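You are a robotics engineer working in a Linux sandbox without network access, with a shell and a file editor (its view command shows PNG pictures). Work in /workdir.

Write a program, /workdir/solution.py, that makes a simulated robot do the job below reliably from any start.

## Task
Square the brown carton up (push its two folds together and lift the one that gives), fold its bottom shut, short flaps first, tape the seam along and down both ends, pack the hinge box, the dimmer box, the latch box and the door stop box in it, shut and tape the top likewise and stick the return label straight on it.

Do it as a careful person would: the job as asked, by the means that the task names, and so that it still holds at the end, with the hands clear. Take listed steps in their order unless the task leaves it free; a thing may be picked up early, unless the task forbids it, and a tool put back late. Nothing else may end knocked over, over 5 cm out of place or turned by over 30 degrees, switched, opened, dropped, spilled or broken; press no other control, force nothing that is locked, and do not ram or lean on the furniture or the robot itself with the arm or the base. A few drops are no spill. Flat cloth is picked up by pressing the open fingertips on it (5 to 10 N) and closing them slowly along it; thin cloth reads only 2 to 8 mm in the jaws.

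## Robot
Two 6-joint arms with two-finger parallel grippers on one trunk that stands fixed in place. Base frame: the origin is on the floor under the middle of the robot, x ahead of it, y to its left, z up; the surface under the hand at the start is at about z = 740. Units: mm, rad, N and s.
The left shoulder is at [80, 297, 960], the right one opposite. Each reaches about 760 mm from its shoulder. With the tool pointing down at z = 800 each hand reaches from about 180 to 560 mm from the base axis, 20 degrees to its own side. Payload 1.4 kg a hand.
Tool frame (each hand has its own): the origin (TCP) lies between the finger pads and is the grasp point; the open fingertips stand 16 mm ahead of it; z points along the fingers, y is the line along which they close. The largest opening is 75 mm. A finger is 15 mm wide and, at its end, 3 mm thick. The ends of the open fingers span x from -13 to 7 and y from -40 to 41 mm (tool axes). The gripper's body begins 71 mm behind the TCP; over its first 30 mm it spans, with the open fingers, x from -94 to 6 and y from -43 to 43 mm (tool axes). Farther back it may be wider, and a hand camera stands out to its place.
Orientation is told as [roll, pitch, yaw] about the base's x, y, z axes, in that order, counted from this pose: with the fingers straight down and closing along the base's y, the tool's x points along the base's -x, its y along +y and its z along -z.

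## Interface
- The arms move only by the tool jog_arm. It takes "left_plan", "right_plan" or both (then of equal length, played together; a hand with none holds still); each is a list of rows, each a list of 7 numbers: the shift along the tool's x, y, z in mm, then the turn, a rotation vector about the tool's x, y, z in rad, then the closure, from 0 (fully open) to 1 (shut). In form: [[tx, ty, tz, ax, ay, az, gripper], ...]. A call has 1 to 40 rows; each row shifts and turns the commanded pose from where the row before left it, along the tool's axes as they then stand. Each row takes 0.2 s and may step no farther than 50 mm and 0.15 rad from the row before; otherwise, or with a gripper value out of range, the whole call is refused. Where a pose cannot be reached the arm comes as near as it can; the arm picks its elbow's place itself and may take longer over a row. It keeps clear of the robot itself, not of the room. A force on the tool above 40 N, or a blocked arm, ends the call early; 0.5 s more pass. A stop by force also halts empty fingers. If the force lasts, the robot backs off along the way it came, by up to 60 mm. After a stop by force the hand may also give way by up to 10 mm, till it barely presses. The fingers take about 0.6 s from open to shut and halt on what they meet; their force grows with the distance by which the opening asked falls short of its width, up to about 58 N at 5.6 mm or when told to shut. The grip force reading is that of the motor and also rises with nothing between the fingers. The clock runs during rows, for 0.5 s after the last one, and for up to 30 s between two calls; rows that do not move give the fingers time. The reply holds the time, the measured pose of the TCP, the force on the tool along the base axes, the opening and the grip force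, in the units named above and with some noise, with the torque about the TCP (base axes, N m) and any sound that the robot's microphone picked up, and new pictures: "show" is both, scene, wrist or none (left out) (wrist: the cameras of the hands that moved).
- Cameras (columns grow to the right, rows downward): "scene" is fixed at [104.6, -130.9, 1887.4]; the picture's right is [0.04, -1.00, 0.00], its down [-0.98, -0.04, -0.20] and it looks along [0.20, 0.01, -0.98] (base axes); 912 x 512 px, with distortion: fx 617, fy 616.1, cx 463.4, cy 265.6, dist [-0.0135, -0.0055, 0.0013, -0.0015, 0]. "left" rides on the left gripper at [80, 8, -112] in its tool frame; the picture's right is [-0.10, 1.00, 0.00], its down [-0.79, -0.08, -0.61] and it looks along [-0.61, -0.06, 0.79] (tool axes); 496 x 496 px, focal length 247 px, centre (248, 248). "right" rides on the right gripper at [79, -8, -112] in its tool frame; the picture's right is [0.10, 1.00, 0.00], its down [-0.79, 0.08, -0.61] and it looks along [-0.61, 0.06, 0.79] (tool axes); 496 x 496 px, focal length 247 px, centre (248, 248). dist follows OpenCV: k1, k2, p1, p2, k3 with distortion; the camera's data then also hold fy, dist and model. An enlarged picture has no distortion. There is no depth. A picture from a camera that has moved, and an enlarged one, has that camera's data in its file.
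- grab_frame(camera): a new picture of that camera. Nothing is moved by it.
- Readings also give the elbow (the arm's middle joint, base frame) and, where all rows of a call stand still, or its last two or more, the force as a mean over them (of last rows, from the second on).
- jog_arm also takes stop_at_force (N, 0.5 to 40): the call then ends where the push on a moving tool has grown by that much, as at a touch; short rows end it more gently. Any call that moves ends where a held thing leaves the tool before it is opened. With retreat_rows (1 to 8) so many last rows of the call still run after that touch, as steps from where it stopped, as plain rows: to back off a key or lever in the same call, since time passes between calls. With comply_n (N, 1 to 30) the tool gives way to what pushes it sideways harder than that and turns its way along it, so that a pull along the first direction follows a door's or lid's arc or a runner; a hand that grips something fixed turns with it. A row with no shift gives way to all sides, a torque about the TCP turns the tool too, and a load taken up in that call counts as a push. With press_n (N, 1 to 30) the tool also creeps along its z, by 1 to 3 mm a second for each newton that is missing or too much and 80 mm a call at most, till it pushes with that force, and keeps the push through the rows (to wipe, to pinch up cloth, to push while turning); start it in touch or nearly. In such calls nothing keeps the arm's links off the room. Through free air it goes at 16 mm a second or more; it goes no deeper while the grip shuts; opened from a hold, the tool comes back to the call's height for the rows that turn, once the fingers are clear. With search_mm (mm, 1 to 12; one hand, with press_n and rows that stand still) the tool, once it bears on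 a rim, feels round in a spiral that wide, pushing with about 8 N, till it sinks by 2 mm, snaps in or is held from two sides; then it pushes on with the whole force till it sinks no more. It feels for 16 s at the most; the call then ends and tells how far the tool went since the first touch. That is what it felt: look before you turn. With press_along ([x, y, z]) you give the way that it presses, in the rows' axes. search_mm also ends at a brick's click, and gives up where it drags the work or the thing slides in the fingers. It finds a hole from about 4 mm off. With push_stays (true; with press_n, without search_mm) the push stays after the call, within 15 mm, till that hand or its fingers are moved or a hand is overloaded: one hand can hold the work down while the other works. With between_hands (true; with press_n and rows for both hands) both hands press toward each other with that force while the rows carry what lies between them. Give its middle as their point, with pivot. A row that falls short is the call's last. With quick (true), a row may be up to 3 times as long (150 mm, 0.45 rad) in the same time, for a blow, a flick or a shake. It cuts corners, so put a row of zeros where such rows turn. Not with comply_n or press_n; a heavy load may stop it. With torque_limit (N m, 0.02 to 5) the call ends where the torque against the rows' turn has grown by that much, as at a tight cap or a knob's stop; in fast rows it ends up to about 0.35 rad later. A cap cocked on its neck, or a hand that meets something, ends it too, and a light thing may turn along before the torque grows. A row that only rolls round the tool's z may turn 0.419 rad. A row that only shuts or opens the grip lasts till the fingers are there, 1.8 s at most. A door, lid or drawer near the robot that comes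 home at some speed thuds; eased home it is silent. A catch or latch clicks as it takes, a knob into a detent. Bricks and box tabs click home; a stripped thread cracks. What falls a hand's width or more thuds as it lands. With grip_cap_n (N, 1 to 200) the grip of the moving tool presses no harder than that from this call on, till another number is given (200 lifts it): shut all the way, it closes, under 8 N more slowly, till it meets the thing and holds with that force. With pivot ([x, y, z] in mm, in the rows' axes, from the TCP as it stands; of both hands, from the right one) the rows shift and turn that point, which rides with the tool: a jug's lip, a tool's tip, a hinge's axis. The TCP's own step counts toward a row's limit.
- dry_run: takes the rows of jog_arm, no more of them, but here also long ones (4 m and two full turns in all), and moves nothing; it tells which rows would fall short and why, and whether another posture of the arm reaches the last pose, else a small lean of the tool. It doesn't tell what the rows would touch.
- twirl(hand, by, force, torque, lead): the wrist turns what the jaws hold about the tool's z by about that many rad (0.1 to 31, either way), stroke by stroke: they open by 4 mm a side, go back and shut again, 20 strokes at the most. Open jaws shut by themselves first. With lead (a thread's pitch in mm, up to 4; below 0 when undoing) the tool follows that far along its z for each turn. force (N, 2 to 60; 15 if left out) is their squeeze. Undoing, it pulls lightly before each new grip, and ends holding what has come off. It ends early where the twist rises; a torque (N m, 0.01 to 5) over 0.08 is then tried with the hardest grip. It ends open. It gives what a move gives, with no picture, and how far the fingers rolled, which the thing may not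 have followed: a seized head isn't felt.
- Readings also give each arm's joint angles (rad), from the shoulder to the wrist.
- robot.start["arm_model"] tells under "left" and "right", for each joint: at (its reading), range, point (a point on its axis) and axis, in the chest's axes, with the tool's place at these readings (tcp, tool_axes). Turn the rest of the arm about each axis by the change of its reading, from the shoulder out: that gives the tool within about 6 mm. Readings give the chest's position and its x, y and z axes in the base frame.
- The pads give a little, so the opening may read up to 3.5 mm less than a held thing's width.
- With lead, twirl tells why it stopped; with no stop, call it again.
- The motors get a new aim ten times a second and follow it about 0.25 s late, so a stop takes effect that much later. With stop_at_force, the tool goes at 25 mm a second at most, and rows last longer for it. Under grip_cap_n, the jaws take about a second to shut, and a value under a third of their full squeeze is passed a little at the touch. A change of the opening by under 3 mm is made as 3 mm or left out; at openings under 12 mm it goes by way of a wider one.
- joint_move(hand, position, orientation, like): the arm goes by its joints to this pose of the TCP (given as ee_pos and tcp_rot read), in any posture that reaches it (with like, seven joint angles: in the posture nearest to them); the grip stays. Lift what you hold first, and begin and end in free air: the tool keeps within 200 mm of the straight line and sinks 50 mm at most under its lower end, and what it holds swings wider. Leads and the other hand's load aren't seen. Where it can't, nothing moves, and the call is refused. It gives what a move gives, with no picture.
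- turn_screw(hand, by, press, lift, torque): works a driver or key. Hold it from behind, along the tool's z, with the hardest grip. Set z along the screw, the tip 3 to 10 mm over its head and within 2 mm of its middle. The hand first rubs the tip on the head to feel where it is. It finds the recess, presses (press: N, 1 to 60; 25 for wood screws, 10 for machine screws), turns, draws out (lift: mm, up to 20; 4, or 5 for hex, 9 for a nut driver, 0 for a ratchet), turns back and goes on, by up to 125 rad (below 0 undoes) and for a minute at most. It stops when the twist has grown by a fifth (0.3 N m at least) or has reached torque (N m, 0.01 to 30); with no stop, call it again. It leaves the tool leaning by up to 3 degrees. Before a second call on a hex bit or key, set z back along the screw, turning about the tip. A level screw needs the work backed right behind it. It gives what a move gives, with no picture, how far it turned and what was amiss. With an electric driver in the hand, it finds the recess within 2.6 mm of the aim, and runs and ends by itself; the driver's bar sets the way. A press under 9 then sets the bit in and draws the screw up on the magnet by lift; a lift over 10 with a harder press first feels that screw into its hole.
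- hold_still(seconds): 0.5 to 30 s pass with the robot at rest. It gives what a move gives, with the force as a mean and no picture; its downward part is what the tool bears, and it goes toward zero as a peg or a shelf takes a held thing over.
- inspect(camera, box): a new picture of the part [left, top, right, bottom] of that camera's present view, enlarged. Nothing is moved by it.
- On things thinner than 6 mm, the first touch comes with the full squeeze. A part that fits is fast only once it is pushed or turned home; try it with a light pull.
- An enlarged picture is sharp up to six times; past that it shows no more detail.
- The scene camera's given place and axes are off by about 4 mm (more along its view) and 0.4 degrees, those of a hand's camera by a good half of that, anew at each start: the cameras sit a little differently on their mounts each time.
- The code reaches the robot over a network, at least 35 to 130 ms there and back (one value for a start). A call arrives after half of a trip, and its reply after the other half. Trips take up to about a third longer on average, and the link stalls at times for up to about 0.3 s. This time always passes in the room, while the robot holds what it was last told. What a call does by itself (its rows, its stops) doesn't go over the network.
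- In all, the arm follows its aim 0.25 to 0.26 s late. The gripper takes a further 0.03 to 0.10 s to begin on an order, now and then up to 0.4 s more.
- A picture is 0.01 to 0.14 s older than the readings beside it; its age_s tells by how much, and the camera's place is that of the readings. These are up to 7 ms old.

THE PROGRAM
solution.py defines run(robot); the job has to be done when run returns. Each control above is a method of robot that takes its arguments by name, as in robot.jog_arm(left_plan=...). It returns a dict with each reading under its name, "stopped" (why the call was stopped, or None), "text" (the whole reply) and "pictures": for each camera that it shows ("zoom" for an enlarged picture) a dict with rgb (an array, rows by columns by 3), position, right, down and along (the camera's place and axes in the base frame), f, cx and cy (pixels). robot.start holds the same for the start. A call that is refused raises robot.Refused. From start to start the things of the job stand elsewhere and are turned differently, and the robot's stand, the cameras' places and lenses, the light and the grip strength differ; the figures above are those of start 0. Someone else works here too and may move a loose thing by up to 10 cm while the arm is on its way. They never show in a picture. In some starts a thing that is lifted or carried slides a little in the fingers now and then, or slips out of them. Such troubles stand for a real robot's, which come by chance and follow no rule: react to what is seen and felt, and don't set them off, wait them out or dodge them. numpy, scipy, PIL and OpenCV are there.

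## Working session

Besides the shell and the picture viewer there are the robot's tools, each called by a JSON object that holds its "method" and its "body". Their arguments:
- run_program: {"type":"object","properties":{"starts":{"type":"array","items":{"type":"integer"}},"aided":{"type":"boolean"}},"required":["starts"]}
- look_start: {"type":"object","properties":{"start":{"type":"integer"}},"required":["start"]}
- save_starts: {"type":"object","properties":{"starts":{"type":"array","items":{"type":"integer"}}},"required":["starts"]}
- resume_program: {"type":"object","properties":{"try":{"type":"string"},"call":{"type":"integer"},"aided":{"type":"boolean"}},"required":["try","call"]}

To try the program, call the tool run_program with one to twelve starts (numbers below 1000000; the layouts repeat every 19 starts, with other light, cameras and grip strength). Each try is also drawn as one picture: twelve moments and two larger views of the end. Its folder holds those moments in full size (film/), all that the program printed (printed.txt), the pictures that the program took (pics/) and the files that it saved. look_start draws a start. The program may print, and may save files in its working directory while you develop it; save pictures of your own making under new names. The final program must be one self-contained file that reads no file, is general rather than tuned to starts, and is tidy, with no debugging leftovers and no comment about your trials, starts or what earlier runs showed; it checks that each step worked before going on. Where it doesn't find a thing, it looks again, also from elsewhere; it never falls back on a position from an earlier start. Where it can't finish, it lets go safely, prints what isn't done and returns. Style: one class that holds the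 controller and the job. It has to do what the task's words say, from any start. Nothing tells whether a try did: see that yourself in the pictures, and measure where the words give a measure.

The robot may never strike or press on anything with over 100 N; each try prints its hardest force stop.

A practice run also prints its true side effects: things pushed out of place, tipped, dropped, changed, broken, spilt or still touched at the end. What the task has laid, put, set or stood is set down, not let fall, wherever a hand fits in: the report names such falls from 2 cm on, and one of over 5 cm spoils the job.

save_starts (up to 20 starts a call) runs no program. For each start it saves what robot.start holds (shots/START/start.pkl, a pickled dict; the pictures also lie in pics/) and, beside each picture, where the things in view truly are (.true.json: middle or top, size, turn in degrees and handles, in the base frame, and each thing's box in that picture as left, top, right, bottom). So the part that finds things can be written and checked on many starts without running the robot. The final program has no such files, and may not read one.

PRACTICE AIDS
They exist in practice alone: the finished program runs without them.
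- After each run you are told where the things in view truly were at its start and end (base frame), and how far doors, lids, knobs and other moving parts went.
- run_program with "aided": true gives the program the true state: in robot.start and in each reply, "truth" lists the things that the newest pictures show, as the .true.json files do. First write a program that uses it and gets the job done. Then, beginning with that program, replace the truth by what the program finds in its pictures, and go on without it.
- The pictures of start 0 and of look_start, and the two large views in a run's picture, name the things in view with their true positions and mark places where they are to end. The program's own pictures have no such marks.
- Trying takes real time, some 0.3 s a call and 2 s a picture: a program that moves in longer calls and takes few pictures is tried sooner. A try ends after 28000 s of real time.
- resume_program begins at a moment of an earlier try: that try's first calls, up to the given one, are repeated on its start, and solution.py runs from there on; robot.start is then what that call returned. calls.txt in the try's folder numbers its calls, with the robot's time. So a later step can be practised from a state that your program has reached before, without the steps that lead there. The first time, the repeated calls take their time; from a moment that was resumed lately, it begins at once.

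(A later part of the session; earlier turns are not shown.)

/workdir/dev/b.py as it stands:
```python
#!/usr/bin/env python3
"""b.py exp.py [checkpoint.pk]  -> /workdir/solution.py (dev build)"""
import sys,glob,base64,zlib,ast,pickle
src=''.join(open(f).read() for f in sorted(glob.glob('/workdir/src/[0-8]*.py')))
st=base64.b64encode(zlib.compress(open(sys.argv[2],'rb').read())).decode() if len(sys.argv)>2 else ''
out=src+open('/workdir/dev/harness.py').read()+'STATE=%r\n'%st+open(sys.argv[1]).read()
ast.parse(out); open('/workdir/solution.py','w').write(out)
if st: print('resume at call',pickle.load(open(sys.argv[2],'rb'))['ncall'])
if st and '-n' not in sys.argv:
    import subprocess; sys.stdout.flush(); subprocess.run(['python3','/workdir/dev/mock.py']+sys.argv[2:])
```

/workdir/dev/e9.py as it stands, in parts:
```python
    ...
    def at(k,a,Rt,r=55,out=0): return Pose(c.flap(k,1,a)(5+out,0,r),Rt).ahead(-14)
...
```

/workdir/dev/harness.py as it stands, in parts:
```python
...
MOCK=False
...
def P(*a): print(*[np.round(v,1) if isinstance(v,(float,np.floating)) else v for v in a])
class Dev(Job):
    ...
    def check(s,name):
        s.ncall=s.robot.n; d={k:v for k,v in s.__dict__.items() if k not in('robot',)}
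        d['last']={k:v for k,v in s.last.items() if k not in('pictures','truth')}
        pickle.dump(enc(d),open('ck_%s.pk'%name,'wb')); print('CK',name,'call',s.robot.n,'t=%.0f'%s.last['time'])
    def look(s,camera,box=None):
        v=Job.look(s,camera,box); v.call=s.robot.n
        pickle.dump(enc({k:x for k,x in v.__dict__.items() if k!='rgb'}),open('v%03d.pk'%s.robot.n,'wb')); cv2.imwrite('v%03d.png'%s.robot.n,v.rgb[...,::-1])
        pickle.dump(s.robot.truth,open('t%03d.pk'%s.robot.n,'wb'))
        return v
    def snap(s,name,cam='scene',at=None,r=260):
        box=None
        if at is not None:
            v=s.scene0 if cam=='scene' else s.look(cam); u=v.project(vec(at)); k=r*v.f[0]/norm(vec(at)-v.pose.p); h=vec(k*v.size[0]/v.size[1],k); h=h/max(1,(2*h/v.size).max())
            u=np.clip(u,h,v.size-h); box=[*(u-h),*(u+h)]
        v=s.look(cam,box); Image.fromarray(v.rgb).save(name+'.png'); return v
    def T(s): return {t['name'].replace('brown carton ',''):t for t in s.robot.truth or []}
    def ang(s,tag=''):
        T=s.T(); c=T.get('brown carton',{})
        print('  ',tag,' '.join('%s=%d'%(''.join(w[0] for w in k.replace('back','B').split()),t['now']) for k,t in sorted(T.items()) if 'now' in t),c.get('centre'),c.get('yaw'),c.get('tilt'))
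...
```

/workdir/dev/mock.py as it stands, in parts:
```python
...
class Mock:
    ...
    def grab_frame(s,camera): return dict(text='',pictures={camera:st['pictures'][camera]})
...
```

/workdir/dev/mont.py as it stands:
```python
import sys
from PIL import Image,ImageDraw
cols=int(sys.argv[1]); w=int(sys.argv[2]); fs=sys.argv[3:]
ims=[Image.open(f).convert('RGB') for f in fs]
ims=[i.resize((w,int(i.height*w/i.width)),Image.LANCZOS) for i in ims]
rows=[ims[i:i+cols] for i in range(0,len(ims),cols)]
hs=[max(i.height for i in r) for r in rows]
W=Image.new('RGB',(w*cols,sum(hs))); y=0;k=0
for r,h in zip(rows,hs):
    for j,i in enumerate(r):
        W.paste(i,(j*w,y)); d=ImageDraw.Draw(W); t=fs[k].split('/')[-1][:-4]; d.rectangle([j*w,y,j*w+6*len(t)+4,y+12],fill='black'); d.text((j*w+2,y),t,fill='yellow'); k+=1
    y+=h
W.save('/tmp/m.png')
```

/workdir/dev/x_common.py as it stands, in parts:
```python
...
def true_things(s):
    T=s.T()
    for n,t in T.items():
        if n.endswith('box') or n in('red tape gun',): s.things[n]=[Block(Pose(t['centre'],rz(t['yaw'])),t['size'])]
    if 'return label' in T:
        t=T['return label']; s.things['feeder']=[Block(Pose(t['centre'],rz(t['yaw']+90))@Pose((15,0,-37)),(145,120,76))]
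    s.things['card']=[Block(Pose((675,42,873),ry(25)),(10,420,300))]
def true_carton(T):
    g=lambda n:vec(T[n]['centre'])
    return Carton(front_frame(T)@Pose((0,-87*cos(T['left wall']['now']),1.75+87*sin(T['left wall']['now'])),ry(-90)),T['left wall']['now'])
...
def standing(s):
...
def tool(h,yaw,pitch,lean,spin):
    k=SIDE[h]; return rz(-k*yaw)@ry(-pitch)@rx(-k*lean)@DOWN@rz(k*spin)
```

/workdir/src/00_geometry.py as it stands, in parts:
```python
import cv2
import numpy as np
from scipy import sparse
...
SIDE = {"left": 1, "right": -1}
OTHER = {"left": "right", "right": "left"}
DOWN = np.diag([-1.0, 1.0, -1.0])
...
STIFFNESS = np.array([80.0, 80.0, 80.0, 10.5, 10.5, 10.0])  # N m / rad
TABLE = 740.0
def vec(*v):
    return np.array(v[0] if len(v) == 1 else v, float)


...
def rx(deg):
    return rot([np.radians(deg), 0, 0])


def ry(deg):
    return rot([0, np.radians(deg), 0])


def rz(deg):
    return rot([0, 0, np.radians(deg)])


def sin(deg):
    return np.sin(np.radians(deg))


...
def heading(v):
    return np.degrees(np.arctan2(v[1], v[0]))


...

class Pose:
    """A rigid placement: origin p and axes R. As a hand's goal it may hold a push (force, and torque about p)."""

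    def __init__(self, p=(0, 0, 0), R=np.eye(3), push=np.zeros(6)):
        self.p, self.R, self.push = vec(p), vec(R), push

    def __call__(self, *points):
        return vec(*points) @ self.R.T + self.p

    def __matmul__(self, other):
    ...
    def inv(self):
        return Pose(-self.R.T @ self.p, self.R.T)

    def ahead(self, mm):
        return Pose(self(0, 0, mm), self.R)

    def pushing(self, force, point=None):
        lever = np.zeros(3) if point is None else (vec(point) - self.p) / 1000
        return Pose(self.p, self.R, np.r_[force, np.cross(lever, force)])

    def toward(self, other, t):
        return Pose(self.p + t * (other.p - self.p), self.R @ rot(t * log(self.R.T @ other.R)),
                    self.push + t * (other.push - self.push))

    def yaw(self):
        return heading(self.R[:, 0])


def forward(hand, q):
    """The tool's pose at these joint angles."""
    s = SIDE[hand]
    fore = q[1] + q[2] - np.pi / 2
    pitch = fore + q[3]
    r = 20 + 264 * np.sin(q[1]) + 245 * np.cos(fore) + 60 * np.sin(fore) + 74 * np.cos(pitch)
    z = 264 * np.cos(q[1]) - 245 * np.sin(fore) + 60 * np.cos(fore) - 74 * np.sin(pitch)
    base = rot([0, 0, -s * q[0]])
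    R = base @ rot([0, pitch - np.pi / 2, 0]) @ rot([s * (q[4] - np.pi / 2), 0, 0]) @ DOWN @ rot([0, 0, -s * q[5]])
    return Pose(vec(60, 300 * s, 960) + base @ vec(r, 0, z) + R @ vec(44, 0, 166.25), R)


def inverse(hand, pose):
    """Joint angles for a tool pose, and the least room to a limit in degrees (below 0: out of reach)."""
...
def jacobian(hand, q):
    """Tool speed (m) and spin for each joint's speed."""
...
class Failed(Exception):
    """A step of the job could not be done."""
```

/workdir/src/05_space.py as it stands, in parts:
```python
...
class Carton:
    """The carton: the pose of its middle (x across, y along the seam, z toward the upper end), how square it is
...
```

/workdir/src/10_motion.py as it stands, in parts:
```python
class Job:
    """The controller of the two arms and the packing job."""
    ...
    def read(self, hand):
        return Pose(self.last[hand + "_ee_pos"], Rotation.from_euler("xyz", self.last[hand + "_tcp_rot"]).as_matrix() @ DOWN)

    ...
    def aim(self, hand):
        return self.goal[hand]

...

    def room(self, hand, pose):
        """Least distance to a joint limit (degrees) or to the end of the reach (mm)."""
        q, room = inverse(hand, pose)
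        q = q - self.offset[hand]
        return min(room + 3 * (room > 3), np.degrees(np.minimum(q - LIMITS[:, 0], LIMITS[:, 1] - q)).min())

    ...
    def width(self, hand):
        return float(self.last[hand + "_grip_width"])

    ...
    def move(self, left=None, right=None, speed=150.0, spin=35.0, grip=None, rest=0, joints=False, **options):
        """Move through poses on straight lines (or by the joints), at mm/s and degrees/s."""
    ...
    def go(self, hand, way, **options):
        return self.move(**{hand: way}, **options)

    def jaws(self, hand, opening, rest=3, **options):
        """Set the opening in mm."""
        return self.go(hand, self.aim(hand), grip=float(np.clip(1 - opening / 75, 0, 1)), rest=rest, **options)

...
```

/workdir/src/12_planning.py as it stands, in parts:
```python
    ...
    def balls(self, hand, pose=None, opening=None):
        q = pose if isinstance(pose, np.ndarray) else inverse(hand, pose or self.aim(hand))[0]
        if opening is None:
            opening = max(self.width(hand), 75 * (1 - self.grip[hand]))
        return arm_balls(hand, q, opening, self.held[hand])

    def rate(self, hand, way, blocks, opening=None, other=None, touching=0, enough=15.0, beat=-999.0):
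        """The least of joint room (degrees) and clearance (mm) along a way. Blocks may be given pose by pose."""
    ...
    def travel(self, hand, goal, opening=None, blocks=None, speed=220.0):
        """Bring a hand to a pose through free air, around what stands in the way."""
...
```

{"method": "resume_program", "body": {"try": "030_start8", "call": 80, "aided": true}}

```text
start 8: the program ran to its end; ended at 126 s after 19 calls; force stops 0; side effects: returns left bottom is still touched; picture: runs/031_start8/film.png
truly, at the start (base frame, mm): brown carton middle [353.0, 120.0, 742.0], turned -89.0 degrees; hinge box middle [352.0, 436.0, 754.0], turned -103.0 degrees; brown carton inside top [308.0, 119.0, 828.0], turned -89.0 degrees; dimmer box middle [543.0, 418.0, 759.0], turned -9.0 degrees; latch box middle [405.0, 316.0, 756.0], turned 115.0 degrees; door stop box middle [550.0, 297.0, 757.0], turned -1.0 degrees; return label middle [464.0, -403.0, 815.0], turned -89.0 degrees; brown carton back bottom flap middle [262.0, -52.0, 752.0], turned to 0.0 degrees (shut 90.0, open 0.0); brown carton back wall middle [356.0, -50.0, 752.0], turned to 178.0 degrees (shut 90.0, open 0.0); brown carton front bottom flap middle [259.0, 118.0, 742.0], turned to 0.0 degrees (shut 90.0, open 0.0); brown carton left bottom flap middle [262.0, 153.0, 749.0], turned to 0.0 degrees (shut 90.0, open 0.0); brown carton back top flap middle [450.0, -48.0, 752.0], turned to 0.0 degrees (shut 90.0, open 0.0); brown carton left wall middle [352.0, 155.0, 749.0], turned to 2.0 degrees (shut 90.0, open 0.0); brown carton front top flap middle [447.0, 122.0, 742.0], turned to 0.0 degrees (shut 90.0, open 0.0); brown carton left top flap middle [442.0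, 157.0, 749.0], turned to 0.0 degrees (shut 90.0, open 0.0); red tape gun middle [379.0, -271.0, 769.0], turned 3.0 degrees
truly, at the end (base frame, mm): brown carton middle [323.0, 114.0, 876.0], turned -82.0 degrees; hinge box middle [352.0, 436.0, 754.0], turned -103.0 degrees; brown carton inside top [409.0, 125.0, 921.0], turned -82.0 degrees; dimmer box middle [543.0, 418.0, 759.0], turned -9.0 degrees; latch box middle [405.0, 316.0, 756.0], turned 115.0 degrees; door stop box middle [550.0, 297.0, 757.0], turned -1.0 degrees; return label middle [464.0, -403.0, 815.0], turned -89.0 degrees; brown carton left bottom flap middle [396.0, 212.0, 953.0], turned to 46.4 degrees (shut 90.0, open 0.0); brown carton right bottom flap middle [424.0, 15.0, 964.0], turned to 18.2 degrees (shut 90.0, open 0.0); brown carton front bottom flap middle [323.0, 114.0, 970.0], turned to -0.2 degrees (shut 90.0, open 0.0); brown carton back bottom flap middle [497.0, 132.0, 970.0], turned to -1.5 degrees (shut 90.0, open 0.0); brown carton left wall middle [393.0, 243.0, 876.0], turned to 88.2 degrees (shut 90.0, open 0.0); brown carton right wall middle [425.0, 2.0, 876.0], turned to 88.2 degrees (shut 90.0, open 0.0); brown carton back wall middle [495.0, 132.0, 876.0], turned to 91.8 degrees (shut 90.0, open 0.0); brown carton left top flap middle [393.0, 243.0, 787.0], turned to -0.0 degrees (shut 90.0, open 0.0); brown carton right top flap middle [425.0, 2.0, 787.0], turned to -0.0 degrees (shut 90.0, open 0.0)
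truly, parts that move: brown carton back bottom flap turns from 90 (shut) to 0 (open) degrees: 0 at the start, -17.6 to 8.5 on the way, -1.5 at the end; brown carton back wall turns from 90 (shut) to 0 (open) degrees: 178 at the start, 91.8 to 178 on the way, 91.8 at the end; brown carton front bottom flap turns from 90 (shut) to 0 (open) degrees: 0 at the start, -5.8 to 0.1 on the way, -0.2 at the end; brown carton left bottom flap turns from 90 (shut) to 0 (open) degrees: 0 at the start, 0 to 96.4 on the way, 46.4 at the end; brown carton back top flap turns from 90 (shut) to 0 (open) degrees: 0 at the start, 0 to 0 on the way, 0 at the end; brown carton left wall turns from 90 (shut) to 0 (open) degrees: 2 at the start, 2 to 88.2 on the way, 88.2 at the end; brown carton front top flap turns from 90 (shut) to 0 (open) degrees: 0 at the start, 0 to 1 on the way, 1 at the end; brown carton left top flap turns from 90 (shut) to 0 (open) degrees: 0 at the start, 0 to 0 on the way, -0 at the end
# (45, 35, 10, -30) 7.814309256507807
# (60, 15, 0, 30) 7.472613842196495
0 | l [406. 187. 989.] e[ 0.5  2.  -0.6] F[4. 1. 2.] w0.0 | r [415. -81. 993.] e[ 0.1 -3.3  1.2] F[-5. -5. -3.] w0.0
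    Bbf=1 Bw=98 fbf=0 lbf=1 ltf=0 lw=81 rbf=2 rtf=0 rw=81 [328.0, 66.0, 876.0] -88.0 90
45 | l [408. 164. 979.] e[ 7.2 18.4  1.9] F[2. 6. 4.] w0.0 | r [420. -57. 987.] e[  1.  -18.7   7.6] F[-2. -5.  2.] w0.0
    Bbf=-1 Bw=97 fbf=0 lbf=15 ltf=0 lw=82 rbf=26 rtf=0 rw=82 [329.0, 53.0, 876.0] -87.0 90
90 | l [416. 145. 959.] e[16.9 19.5 19.6] F[-0.  7.  9.] w0.0 | r [422. -59. 959.] e[  0.5 -40.9  17.9] F[ 0. -7.  6.] w0.0
    Bbf=-3 Bw=97 fbf=-5 lbf=49 ltf=0 lw=82 rbf=37 rtf=0 rw=82 [335.0, 52.0, 876.0] -87.0 90
rel | l [405. 185. 989.] e[-0.7 -0.4 -0.7] F[-2. -1. -1.] w0.0 | r [414. -77. 991.] e[-0.5  1.3 -1. ] F[2. 1. 0.] w0.0
    Bbf=-1 Bw=96 fbf=-1 lbf=24 ltf=0 lw=83 rbf=17 rtf=0 rw=83 [324.0, 59.0, 876.0] -86.0 90
120 | l [407. 127. 924.] e[ 7.9 -3.2 12.4] F[-1.  0.  3.] w0.0 | r [435. -32. 941.] e[13.8 -8.4 27.7] F[ 0. -2.  7.] w0.0
    Bbf=-1 Bw=92 fbf=-1 lbf=96 ltf=0 lw=87 rbf=35 rtf=0 rw=87 [332.0, 82.0, 876.0] -83.0 90
rel | l [405. 184. 990.] e[-0.5 -0.9  0.2] F[-1. -1. -1.] w0.0 | r [414. -77. 990.] e[-0.4  0.9 -1.2] F[2. 1. 0.] w0.0
    Bbf=-1 Bw=91 fbf=0 lbf=46 ltf=0 lw=88 rbf=18 rtf=0 rw=88 [323.0, 114.0, 876.0] -82.0 90
CK short call 99 t=126
```

```bash
cd /workdir/runs/031_start8; python3 ../../dev/mont.py 4 400 a45.png a90.png a120.png rel.png
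```

```text
(no output)
```

View /tmp/m.png

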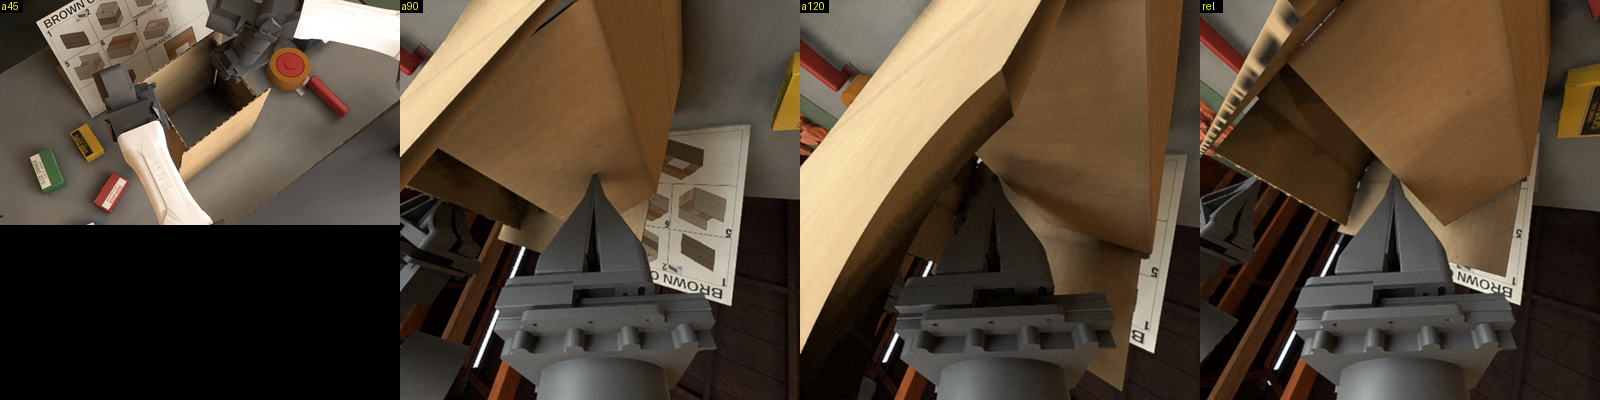

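```bash
cd /workdir; python3 - <<'E'
s=open('src/00_geometry.py').read()
s=s.replace("import cv2\n","from itertools import product\n\nimport cv2\n",1)
s=s.replace('''class Pose:
''','''def pointing(bearing, dip, roll=0.0):
    """Tool axes with the fingers toward a bearing, dipped below the level and rolled (0: camera underneath)."""
    return rz(bearing) @ ry(dip - 90) @ DOWN @ rz(roll)


class Pose:
''')
s=s.replace('''def forward(hand, q):''','''def tip_at(point, R):
    """The tool's pose with its fingertips at a point."""
    return Pose(point, R).ahead(-16)


def forward(hand, q):''')
open('src/00_geometry.py','w').write(s)
s=open('src/10_motion.py').read()
s=s.replace('''    def room(self, hand, pose):''','''    def spring(self, hand, point):
        """The arm's stiffness (N/mm, a matrix) at a point that rides with the tool."""
        pose = self.aim(hand)
        J = vec([pose.pushing(f, point).push for f in np.eye(3)]) @ jacobian(hand, inverse(hand, pose)[0])
        return np.linalg.inv(1000 * (J / STIFFNESS) @ J.T + 0.3 * np.eye(3))

    def room(self, hand, pose):''')
open('src/10_motion.py','w').write(s)
E
cat > src/40_turning.py <<'E'
    # ---- turning the carton

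    def park(self, hand):
        side = SIDE[hand]
        self.travel(hand, Pose((290, side * 340, 1050), pointing(-side * 45, 60)))

    def stand_up(self, spot, height):
        """Take the lying carton by the near flap of its roof and rock it over its far edge onto its far end."""
        carton = self.carton
        pinch = vec(Carton.WIDTH / 2, 0, Carton.LONG + 68)
        foot = vec(-Carton.HALF[0], 0, -height)
        reach = pinch - foot
        poise = np.degrees(np.arctan2(reach[2], reach[0]))
        start = Pose(carton.flap(2)(0, 0, 68), rz(heading(-carton.pose.R[:, 2])))

        def pose(turn, roll, dip, steep, tilt):
            rise = ry(tilt - 90) @ reach
            carried = np.clip((tilt - 25) / (poise - 25), 0, 1)
            place = start.toward(spot @ Pose((foot[0] + max(rise[0], 0), 0, 0)), carried)
            R = place.R @ ry(np.clip(tilt + 8, dip, steep)) @ pointing(turn, 0, roll)
            return Pose(np.r_[place.p[:2], TABLE + rise[2]], R).ahead(-7)

        def way(*option):
            return [pose(*option, 0).ahead(-45)] + [pose(*option, t) for t in (0, 25, 42, poise, 75, 90)]

        hand, others = "right", self.blocks("carton")
        self.park("left")
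        options = [(turn, roll, dip, steep) for dip, steep, turn, roll in product((24, 30, 36), (60, 52), (0, 15, -15, 30), (90, -90))]
        option = self.choose(hand, way, options, others, 34, enough=8, what="standing the carton up")
        self.travel(hand, way(*option)[0], 34)
        self.go(hand, pose(*option, 0), speed=60, rest=1)
        self.jaws(hand, 0)
        if self.width(hand) < 1.5:
            raise Failed("the flap was missed")
        self.go(hand, [pose(*option, t) for t in np.linspace(5, poise + 6, 12)], speed=90)
        self.go(hand, [pose(*option, t) for t in np.linspace(poise + 6, 80, 4)], speed=70, grip=1 - 15 / 75)
        self.go(hand, [pose(*option, t) for t in (85, 90)], speed=50, grip=1 - 24 / 75, rest=2)
        self.go(hand, [pose(*option, 90), pose(*option, 90).ahead(-25) + (0, 0, 25)], speed=60, grip=0.4)
        self.carton = Carton(Pose(np.r_[spot.p[:2], TABLE + height], spot.R), carton.square, carton.upper, carton.lower)

E
cat > src/45_folding.py <<'E'
    # ---- flaps

    def brace(self, hand, k):
        """Set the open fingertips against a wall, so that the carton can be pushed from the other side."""
        wall = self.carton.wall(k)[0]

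        def way(dip, swing, roll, gaps=(25, 0)):
            R = wall.R @ rx(swing) @ pointing(180, dip, roll)
            return [Pose(wall(Carton.BOARD / 2 + gap + 7 * sin(dip), 0, 15), R).ahead(-16) for gap in gaps]

        options = [(dip, swing, roll) for swing, dip, roll in product((0, 20, -20, 40, -40), (35, 25, 45), (0, 180))]
        option = self.choose(hand, way, options, self.blocks(), 70, touching=60, enough=8, what="bracing the carton")
        return way(*option)

    def fold(self, k, angle):
        """Crease a flap inward with one fingertip, while the other hand backs the carton."""
        carton = self.carton
        hand = ("left", "right", "left", "right")[k]
        other, inward = OTHER[hand], -carton.wall(k)[0].R[:, 0]
        first = carton.upper[k]

        def pose(turn, dip, roll, a, gap=0.0):
            R = pointing(heading(inward) + turn, dip, roll)
            flap = carton.flap(k, 1, a)
            corner = np.abs(flap.R[:, 0] @ R[:, :2]) @ vec(7, 3)
            return tip_at(flap(Carton.BOARD / 2 + corner + gap, 0, 60), R)

        angles, blocks = [first] + list(np.linspace(first, angle, 4)), []
        for carton.upper[k] in angles:
            blocks.append(self.blocks())
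        carton.upper[k] = first
        backing = self.brace(other, k ^ 1)
        options = [(turn, dip, roll) for turn, dip, roll in
                   product((0, 25, -25, 45, -45, 60, -60), (50, 40, 60, 30), (0, 40, -40, 80, -80, 120, -120, 160, -160))]
        option = self.choose(hand, lambda *o: [pose(*o, a, 25 * (i == 0)) for i, a in enumerate(angles)], options, blocks, 0,
                             self.balls(other, backing[1], 70), touching=35, enough=7, what="folding a flap")
        self.travel(other, backing[0], 70)
        self.travel(hand, pose(*option, first, 25), 0)
        self.move(**{other: backing[1], hand: pose(*option, first)}, speed=50)
        push, shift = vec(-4.0 if k < 2 else -5.5, 0, 0), 0.0
        for a in np.linspace(first, angle, int((angle - first) / 15) + 2)[1:]:
            turned, goal = carton.flap(k, 1, a).R, pose(*option, a) + shift * inward
            back = backing[1].pushing(-inward * max(turned @ push @ inward - 1, 0))
            self.move(**{hand: goal.pushing(turned @ push, goal(0, 0, 16)), other: back}, speed=60)
            shift = max((self.at(other)(0, 0, 16) - backing[1](0, 0, 16)) @ inward, -10)
            lag = pose(*option, a)(0, 0, 16) + shift * inward - self.at(hand)(0, 0, 16)
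            push = np.clip(push + 0.7 * turned.T @ self.spring(hand, goal(0, 0, 16)) @ lag, (-18, -4, -4), (0, 4, 4))
            self.note("fold", a, lag @ turned, push, shift)
        carton.upper[k] = angle / 2
        self.move(**{hand: [pose(*option, a) + shift * inward for a in (angle - 15, 0.6 * angle)] + [pose(*option, angle / 2, 30)],
                     other: [backing[1], backing[0]]}, speed=70)

E
python3 - <<'E'
s=open('/workdir/dev/harness.py').read()
s=s.replace("    def T(s):","""    def note(s,*a):
        P(*a)
        if getattr(s,'verbose',0): s.robot.grab_frame(camera='scene') if s.verbose>1 else 0; s.ang()
    def choose(s,hand,make,options,blocks,*a,**k):
        t=time.time(); options=list(options); least=k.pop('least',0); o=Job.choose(s,hand,make,options,blocks,*a,least=-999,**k); kk={x:y for x,y in k.items() if x!='what'}; r=s.rate(hand,make(*o),blocks,*a,**kk)
        print('#' if r>=least else '!!',hand,k.get('what'),[round(float(v)) if np.isscalar(v) and not isinstance(v,str) else '.' for v in o],'%.0f (%.1fs)'%(r,time.time()-t))
        if r<least and not MOCK: raise Failed('no room for %s'%k.get('what'))
        return o
    def T(s):""")
open('/workdir/dev/harness.py','w').write(s)
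E
cat dev/x_common.py > dev/e9.py; cat >> dev/e9.py <<'E'
def run(robot):
    s=Dev(robot); s.look('left'); true_things(s); s.look('scene'); true_things(s); T=s.T(); T.setdefault('left wall',T['right wall']); s.carton=c=true_carton(T)
    s.stand_up(Pose((390,20,740),rz(38)),135.5); s.park('right'); s.verbose=1
    for k,a in ((0,125),(1,125),(3,88),(2,88)):
        if not MOCK: standing(s)
        P('carton',s.carton.pose.p,s.carton.pose.yaw()); s.snap('f%d'%k,at=s.carton.pose.p); s.ang(); s.check('f%d'%k)
        s.fold(k,a)
    s.snap('end',at=s.carton.pose.p); s.ang(); s.check('folded')
E
python3 dev/b.py dev/e9.py runs/020_start8/ck_sq.pk
```

```text
resume at call 59
Traceback (most recent call last):
  File "/workdir/dev/mock.py", line 22, in <module>
    with contextlib.redirect_stdout(o): run(m)
                                        ~~~^^^
  File "<string>", line 881, in run
  File "<string>", line 695, in stand_up
Failed: the flap was missed

# right standing the carton up [0, -90, 30, 60] 8 (0.0s)
mock: 10 s
```

```bash
cd /workdir && ls && ls src dev runs && wc -l src/* dev/*.py && cat src/00_geometry.py src/05_space.py
```

```text
dev
pics
runs
shots
solution.py
src
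start0
dev:
b.py
b.sh
ba.py
ba2.py
ba3.py
base.py
e1.py
e2.py
e3.py
e4.py
e5.py
e6.py
e7.py
e8.py
e9.py
harness.py
kin.py
lib.py
mock.py
mont.py
tools.py
x_common.py

runs:
002_start6
003_start6
004_start6
005_start6
005_start8
006_start18
006_start2
006_start8
007_start8
008_start8
009_start8
010_start8
011_start8
012_start8
013_start8
014_start8
015_start8
016_start8
017_start8
018_start8
019_start8
020_start8
021_start8
022_start8
023_start8
024_start8
025_start8
026_start8
027_start8
028_start8
029_start8
030_start8
031_start8

src:
00_geometry.py
05_space.py
10_motion.py
12_planning.py
20_calibration.py
40_turning.py
45_folding.py
  212 src/00_geometry.py
   87 src/05_space.py
  131 src/10_motion.py
  103 src/12_planning.py
  128 src/20_calibration.py
   40 src/40_turning.py
   52 src/45_folding.py
   10 dev/b.py
   37 dev/ba.py
   22 dev/ba2.py
   33 dev/ba3.py
   75 dev/base.py
   10 dev/e1.py
   22 dev/e2.py
   17 dev/e3.py
   11 dev/e4.py
   21 dev/e5.py
   31 dev/e6.py
   27 dev/e7.py
   45 dev/e8.py
   49 dev/e9.py
   83 dev/harness.py
   68 dev/kin.py
   36 dev/lib.py
   25 dev/mock.py
   13 dev/mont.py
   44 dev/tools.py
   41 dev/x_common.py
 1473 total
from itertools import product

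import cv2
import numpy as np
from scipy import sparse
from scipy.optimize import least_squares
from scipy.spatial.distance import cdist
from scipy.spatial.transform import Rotation

HANDS = ("left", "right")
SIDE = {"left": 1, "right": -1}
OTHER = {"left": "right", "right": "left"}
DOWN = np.diag([-1.0, 1.0, -1.0])
LIMITS = np.array([[-2.58309, 3.01942], [-1.53589, 2.05949], [0.03491, 3.05433],
                   [-1.53589, 1.53589], [0.03491, 3.10669], [-2.05949, 2.05949]])
STIFFNESS = np.array([80.0, 80.0, 80.0, 10.5, 10.5, 10.0])  # N m / rad
TABLE = 740.0


def vec(*v):
    return np.array(v[0] if len(v) == 1 else v, float)


def unit(v):
    v = np.asarray(v, float)
    return v / np.linalg.norm(v, axis=-1, keepdims=True)


def norm(v):
    return np.linalg.norm(v, axis=-1)


def rot(v):
    """Rotation matrix of a rotation vector."""
    return cv2.Rodrigues(np.asarray(v, float))[0]


def log(R):
    return Rotation.from_matrix(R).as_rotvec()


def rx(deg):
    return rot([np.radians(deg), 0, 0])


def ry(deg):
    return rot([0, np.radians(deg), 0])


def rz(deg):
    return rot([0, 0, np.radians(deg)])


def sin(deg):
    return np.sin(np.radians(deg))


def cos(deg):
    return np.cos(np.radians(deg))


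def heading(v):
    return np.degrees(np.arctan2(v[1], v[0]))


def wrap(deg, period=360.0):
    return (deg + period / 2) % period - period / 2


def axes(z, x=None, y=None):
    """Tool axes with z as given and x (or y) as near as can be to the one given."""
    z = unit(z)
    if x is None:
        x = np.cross(y, z)
    x = unit(vec(x) - z * np.dot(x, z))
    return np.column_stack([x, np.cross(z, x), z])


def pointing(bearing, dip, roll=0.0):
    """Tool axes with the fingers toward a bearing, dipped below the level and rolled (0: camera underneath)."""
    return rz(bearing) @ ry(dip - 90) @ DOWN @ rz(roll)


class Pose:
    """A rigid placement: origin p and axes R. As a hand's goal it may hold a push (force, and torque about p)."""

    def __init__(self, p=(0, 0, 0), R=np.eye(3), push=np.zeros(6)):
        self.p, self.R, self.push = vec(p), vec(R), push

    def __call__(self, *points):
        return vec(*points) @ self.R.T + self.p

    def __matmul__(self, other):
        return Pose(self(other.p), self.R @ other.R)

    def __add__(self, shift):
        return Pose(self.p + vec(shift), self.R, self.push)

    def inv(self):
        return Pose(-self.R.T @ self.p, self.R.T)

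    def ahead(self, mm):
        return Pose(self(0, 0, mm), self.R)

    def pushing(self, force, point=None):
        lever = np.zeros(3) if point is None else (vec(point) - self.p) / 1000
        return Pose(self.p, self.R, np.r_[force, np.cross(lever, force)])

    def toward(self, other, t):
        return Pose(self.p + t * (other.p - self.p), self.R @ rot(t * log(self.R.T @ other.R)),
                    self.push + t * (other.push - self.push))

    def yaw(self):
        return heading(self.R[:, 0])


def tip_at(point, R):
    """The tool's pose with its fingertips at a point."""
    return Pose(point, R).ahead(-16)


def forward(hand, q):
    """The tool's pose at these joint angles."""
    s = SIDE[hand]
    fore = q[1] + q[2] - np.pi / 2
    pitch = fore + q[3]
    r = 20 + 264 * np.sin(q[1]) + 245 * np.cos(fore) + 60 * np.sin(fore) + 74 * np.cos(pitch)
    z = 264 * np.cos(q[1]) - 245 * np.sin(fore) + 60 * np.cos(fore) - 74 * np.sin(pitch)
    base = rot([0, 0, -s * q[0]])
    R = base @ rot([0, pitch - np.pi / 2, 0]) @ rot([s * (q[4] - np.pi / 2), 0, 0]) @ DOWN @ rot([0, 0, -s * q[5]])
    return Pose(vec(60, 300 * s, 960) + base @ vec(r, 0, z) + R @ vec(44, 0, 166.25), R)


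def inverse(hand, pose):
    """Joint angles for a tool pose, and the least room to a limit in degrees (below 0: out of reach)."""
    s = SIDE[hand]
    d = pose(-44, 0, -166.25) - vec(60, 300 * s, 960)
    azimuth = np.arctan2(d[1], d[0])
    local = rot([0, 0, -azimuth]) @ pose.R
    pitch = np.arctan2(-local[2, 2], local[0, 2])
    pitch += 2 * np.pi * (pitch < -2.0)
    lean = np.arcsin(np.clip(local[1, 2], -1, 1))
    u, v = np.hypot(d[0], d[1]) - 20 - 74 * np.cos(pitch), d[2] + 74 * np.sin(pitch)
    upper, fore, span = 264.0, np.hypot(245, 60), np.hypot(u, v)
    bend = np.arccos(np.clip((span ** 2 - upper ** 2 - fore ** 2) / (2 * upper * fore), -1, 1))
    shoulder = np.arctan2(u, v) - np.arctan2(fore * np.sin(bend), upper + fore * np.cos(bend))
    elbow = bend + np.arctan2(60, 245)
    rest = (rot([0, pitch - np.pi / 2, 0]) @ rot([lean, 0, 0]) @ DOWN).T @ local
    q = vec(-s * azimuth, shoulder, elbow, pitch - shoulder - elbow + np.pi / 2, np.pi / 2 + s * lean,
            -s * np.arctan2(rest[1, 0], rest[0, 0]))
    room = np.degrees(np.minimum(q - LIMITS[:, 0], LIMITS[:, 1] - q)).min()
    return q, min(room, upper + fore - span)


def jacobian(hand, q):
    """Tool speed (m) and spin for each joint's speed."""
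    a = forward(hand, q)
    columns = []
    for step in np.eye(6) * 1e-5:
        b = forward(hand, q + step)
        spin = b.R @ a.R.T
        columns.append(np.r_[(b.p - a.p) / 1000, spin[2, 1], spin[0, 2], spin[1, 0]] / 1e-5)
    return np.column_stack(columns)


class View:
    """A picture with the place and lens of its camera."""

    def __init__(self, name, picture):
        self.name, self.rgb = name, picture["rgb"]
        R = np.column_stack([picture[k] for k in ("right", "down", "along")])
        self.told = self.pose = Pose(picture["position"], Rotation.from_matrix(R).as_matrix())
        self.f = vec(picture["f"], picture.get("fy") or picture["f"])
        self.c = vec(picture["cx"], picture["cy"])
        self.dist = None if picture.get("dist") is None else vec(picture["dist"])
        self.size = vec(self.rgb.shape[1], self.rgb.shape[0])

    def project(self, points):
        """Pixels (from the picture's corner) of points; those behind the camera land far outside."""
        d = (np.asarray(points, float) - self.pose.p) @ self.pose.R
        depth = np.maximum(d[..., 2], 1e-3)
        x, y = np.clip(d[..., 0] / depth, -50, 50), np.clip(d[..., 1] / depth, -50, 50)
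        if self.dist is not None:
            k1, k2, p1, p2, k3 = self.dist
            r2 = np.minimum(x * x + y * y, 2.0)
            k = 1 + r2 * (k1 + r2 * (k2 + r2 * k3))
            x, y = x * k + 2 * p1 * x * y + p2 * (r2 + 2 * x * x), y * k + p1 * (r2 + 2 * y * y) + 2 * p2 * x * y
        return np.stack([x, y], -1) * self.f + self.c

    def rays(self, pixels):
        """Unit rays through pixels, in the camera's axes."""
        xy = (np.atleast_2d(pixels) - self.c) / self.f
        if self.dist is not None:
            xy = cv2.undistortPoints(xy[:, None], np.eye(3), self.dist)[:, 0]
        return unit(np.c_[xy, np.ones(len(xy))])

    def on_plane(self, pixels, point, normal=(0, 0, 1)):
        d = self.rays(pixels) @ self.pose.R.T
        return self.pose.p + d * ((vec(point) - self.pose.p) @ vec(normal) / (d @ vec(normal)))[:, None]

    def sample(self, pixels, image=None):
        uv = (pixels - 0.5).astype(np.float32)
        return cv2.remap(self.rgb if image is None else image, uv[..., 0], uv[..., 1], cv2.INTER_LINEAR)

    def inside(self, pixels, border=2):
        return ((pixels > border) & (pixels < self.size - border)).all(-1)


class Failed(Exception):
    """A step of the job could not be done."""



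class Block:
    """A box-shaped obstacle: the pose of its middle and its size."""

    def __init__(self, pose, size):
        self.pose, self.size = pose, vec(size)


def chain(a, b, count):
    """Balls (x, y, z, radius) in a row."""
    return np.linspace(a, b, count)


FINGER = np.vstack([chain((4, 1.5, 13, 3), (3, 3, -6, 4), 4), chain((-5, 1.5, 13, 3), (-17, 3, -6, 4), 4),
                    chain((1, 5, -16, 6), (-3, 11, -50, 11), 4), chain((-28, 5, -16, 6), (-84, 11, -52, 11), 6),
                    chain((-18, 8, -32, 9), (-44, 11, -50, 11), 2)])
PALM = np.vstack([chain((-80, y, -76, 19), (0, y, -76, 19), 4) for y in (-28, 0, 28)]
                 + [chain((-44, 0, -108, 31), (-44, 0, -166, 34), 3), chain((0, 0, -122, 9), (66, 0, -122, 9), 5),
                    [(89, 0, -122, 23)]])


def placed(pose, balls):
    return np.c_[pose(balls[:, :3]), balls[:, 3]]


def arm_balls(hand, q, opening, held=None):
    """Balls that cover the fingers, the hand, the arm and what it holds."""
    tool = forward(hand, q)
    finger = FINGER + (0, opening / 2, 0, 0)
    out, up = vec(np.cos(q[0]), -SIDE[hand] * np.sin(q[0]), 0), vec(0, 0, 1)
    fore = q[1] + q[2] - np.pi / 2
    along, over = [(out * np.cos(a) - up * np.sin(a)) for a in (fore + q[3], fore + q[3] - np.pi / 2)]
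    shoulder = vec(60, 300 * SIDE[hand], 960) + 20 * out
    elbow = shoulder + 264 * (out * np.sin(q[1]) + up * np.cos(q[1]))
    wrist = tool(-44, 0, -166.25)
    joint = wrist - 74 * along
    return np.vstack([placed(tool, np.vstack([finger, finger * (1, -1, 1, 1), PALM] + ([] if held is None else [held]))),
                      [np.r_[wrist + 50 * over, 42], np.r_[wrist - 40 * along + 35 * over, 32]],
                      chain(np.r_[joint, 42], np.r_[joint - 245 * (out * np.cos(fore) - up * np.sin(fore)), 44], 6),
                      chain(np.r_[elbow, 52], np.r_[0.5 * (elbow + shoulder), 46], 3)])


def distance(balls, blocks):
    """The least gap between balls and blocks."""
    if not blocks:
        return 999.0
    local = (balls[None, :, :3] - vec([b.pose.p for b in blocks])[:, None]) @ vec([b.pose.R for b in blocks])
    beyond = np.abs(local) - vec([b.size for b in blocks])[:, None] / 2
    return (norm(np.maximum(beyond, 0)) + np.minimum(beyond.max(2), 0) - balls[:, 3]).min()


def ball_distance(a, b):
    return (cdist(a[:, :3], b[:, :3]) - a[:, 3:] - b[:, 3]).min()


class Carton:
    """The carton: the pose of its middle (x across, y along the seam, z toward the upper end), how square it is
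    (90 degrees) and how far its flaps are folded in, in the order +y, -y (short), +x, -x (long)."""

    WIDTH, LENGTH, BOARD, FLAP, SHORT, LONG = 174.0, 243.2, 3.5, 85.0, 47.0, 50.5
    HALF = vec(WIDTH + BOARD, LENGTH + BOARD, 2 * LONG + BOARD) / 2

    def __init__(self, pose, square=90.0, upper=(0, 0, 0, 0), lower=(0, 0, 0, 0)):
        self.pose, self.square, self.upper, self.lower = pose, square, vec(upper), vec(lower)

    def wall(self, k):
        """The pose of a wall's middle (x outward), its width and half its height."""
        side = 1 - 2 * (k % 2)
        if k < 2:
            return self.pose @ Pose((0, side * self.LENGTH / 2, 0), rz(self.square - 90 + side * 90)), self.WIDTH, self.SHORT
        middle = side * self.WIDTH / 2 * vec(sin(self.square), -cos(self.square), 0)
        return self.pose @ Pose(middle, rz(90 - side * 90)), self.LENGTH, self.LONG

    def flap(self, k, end=1, angle=None):
        """The pose of a flap's hinge: x out of its outer face, z from the hinge to its edge."""
        wall, _, half = self.wall(k)
        angle = (self.upper if end > 0 else self.lower)[k] if angle is None else angle
        return wall @ Pose((0, 0, end * half), rx(90 - 90 * end) @ ry(-angle))

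    def blocks(self):
        """The four walls, the upper flaps and the lower flaps."""
        walls = [self.wall(k) for k in range(4)]
        return ([Block(pose, (self.BOARD, width, 2 * half)) for pose, width, half in walls]
                + [Block(self.flap(k, end).ahead(self.FLAP / 2), (self.BOARD, 160 if k < 2 else 240, self.FLAP))
                   for end in (1, -1) for k in range(4)])
```

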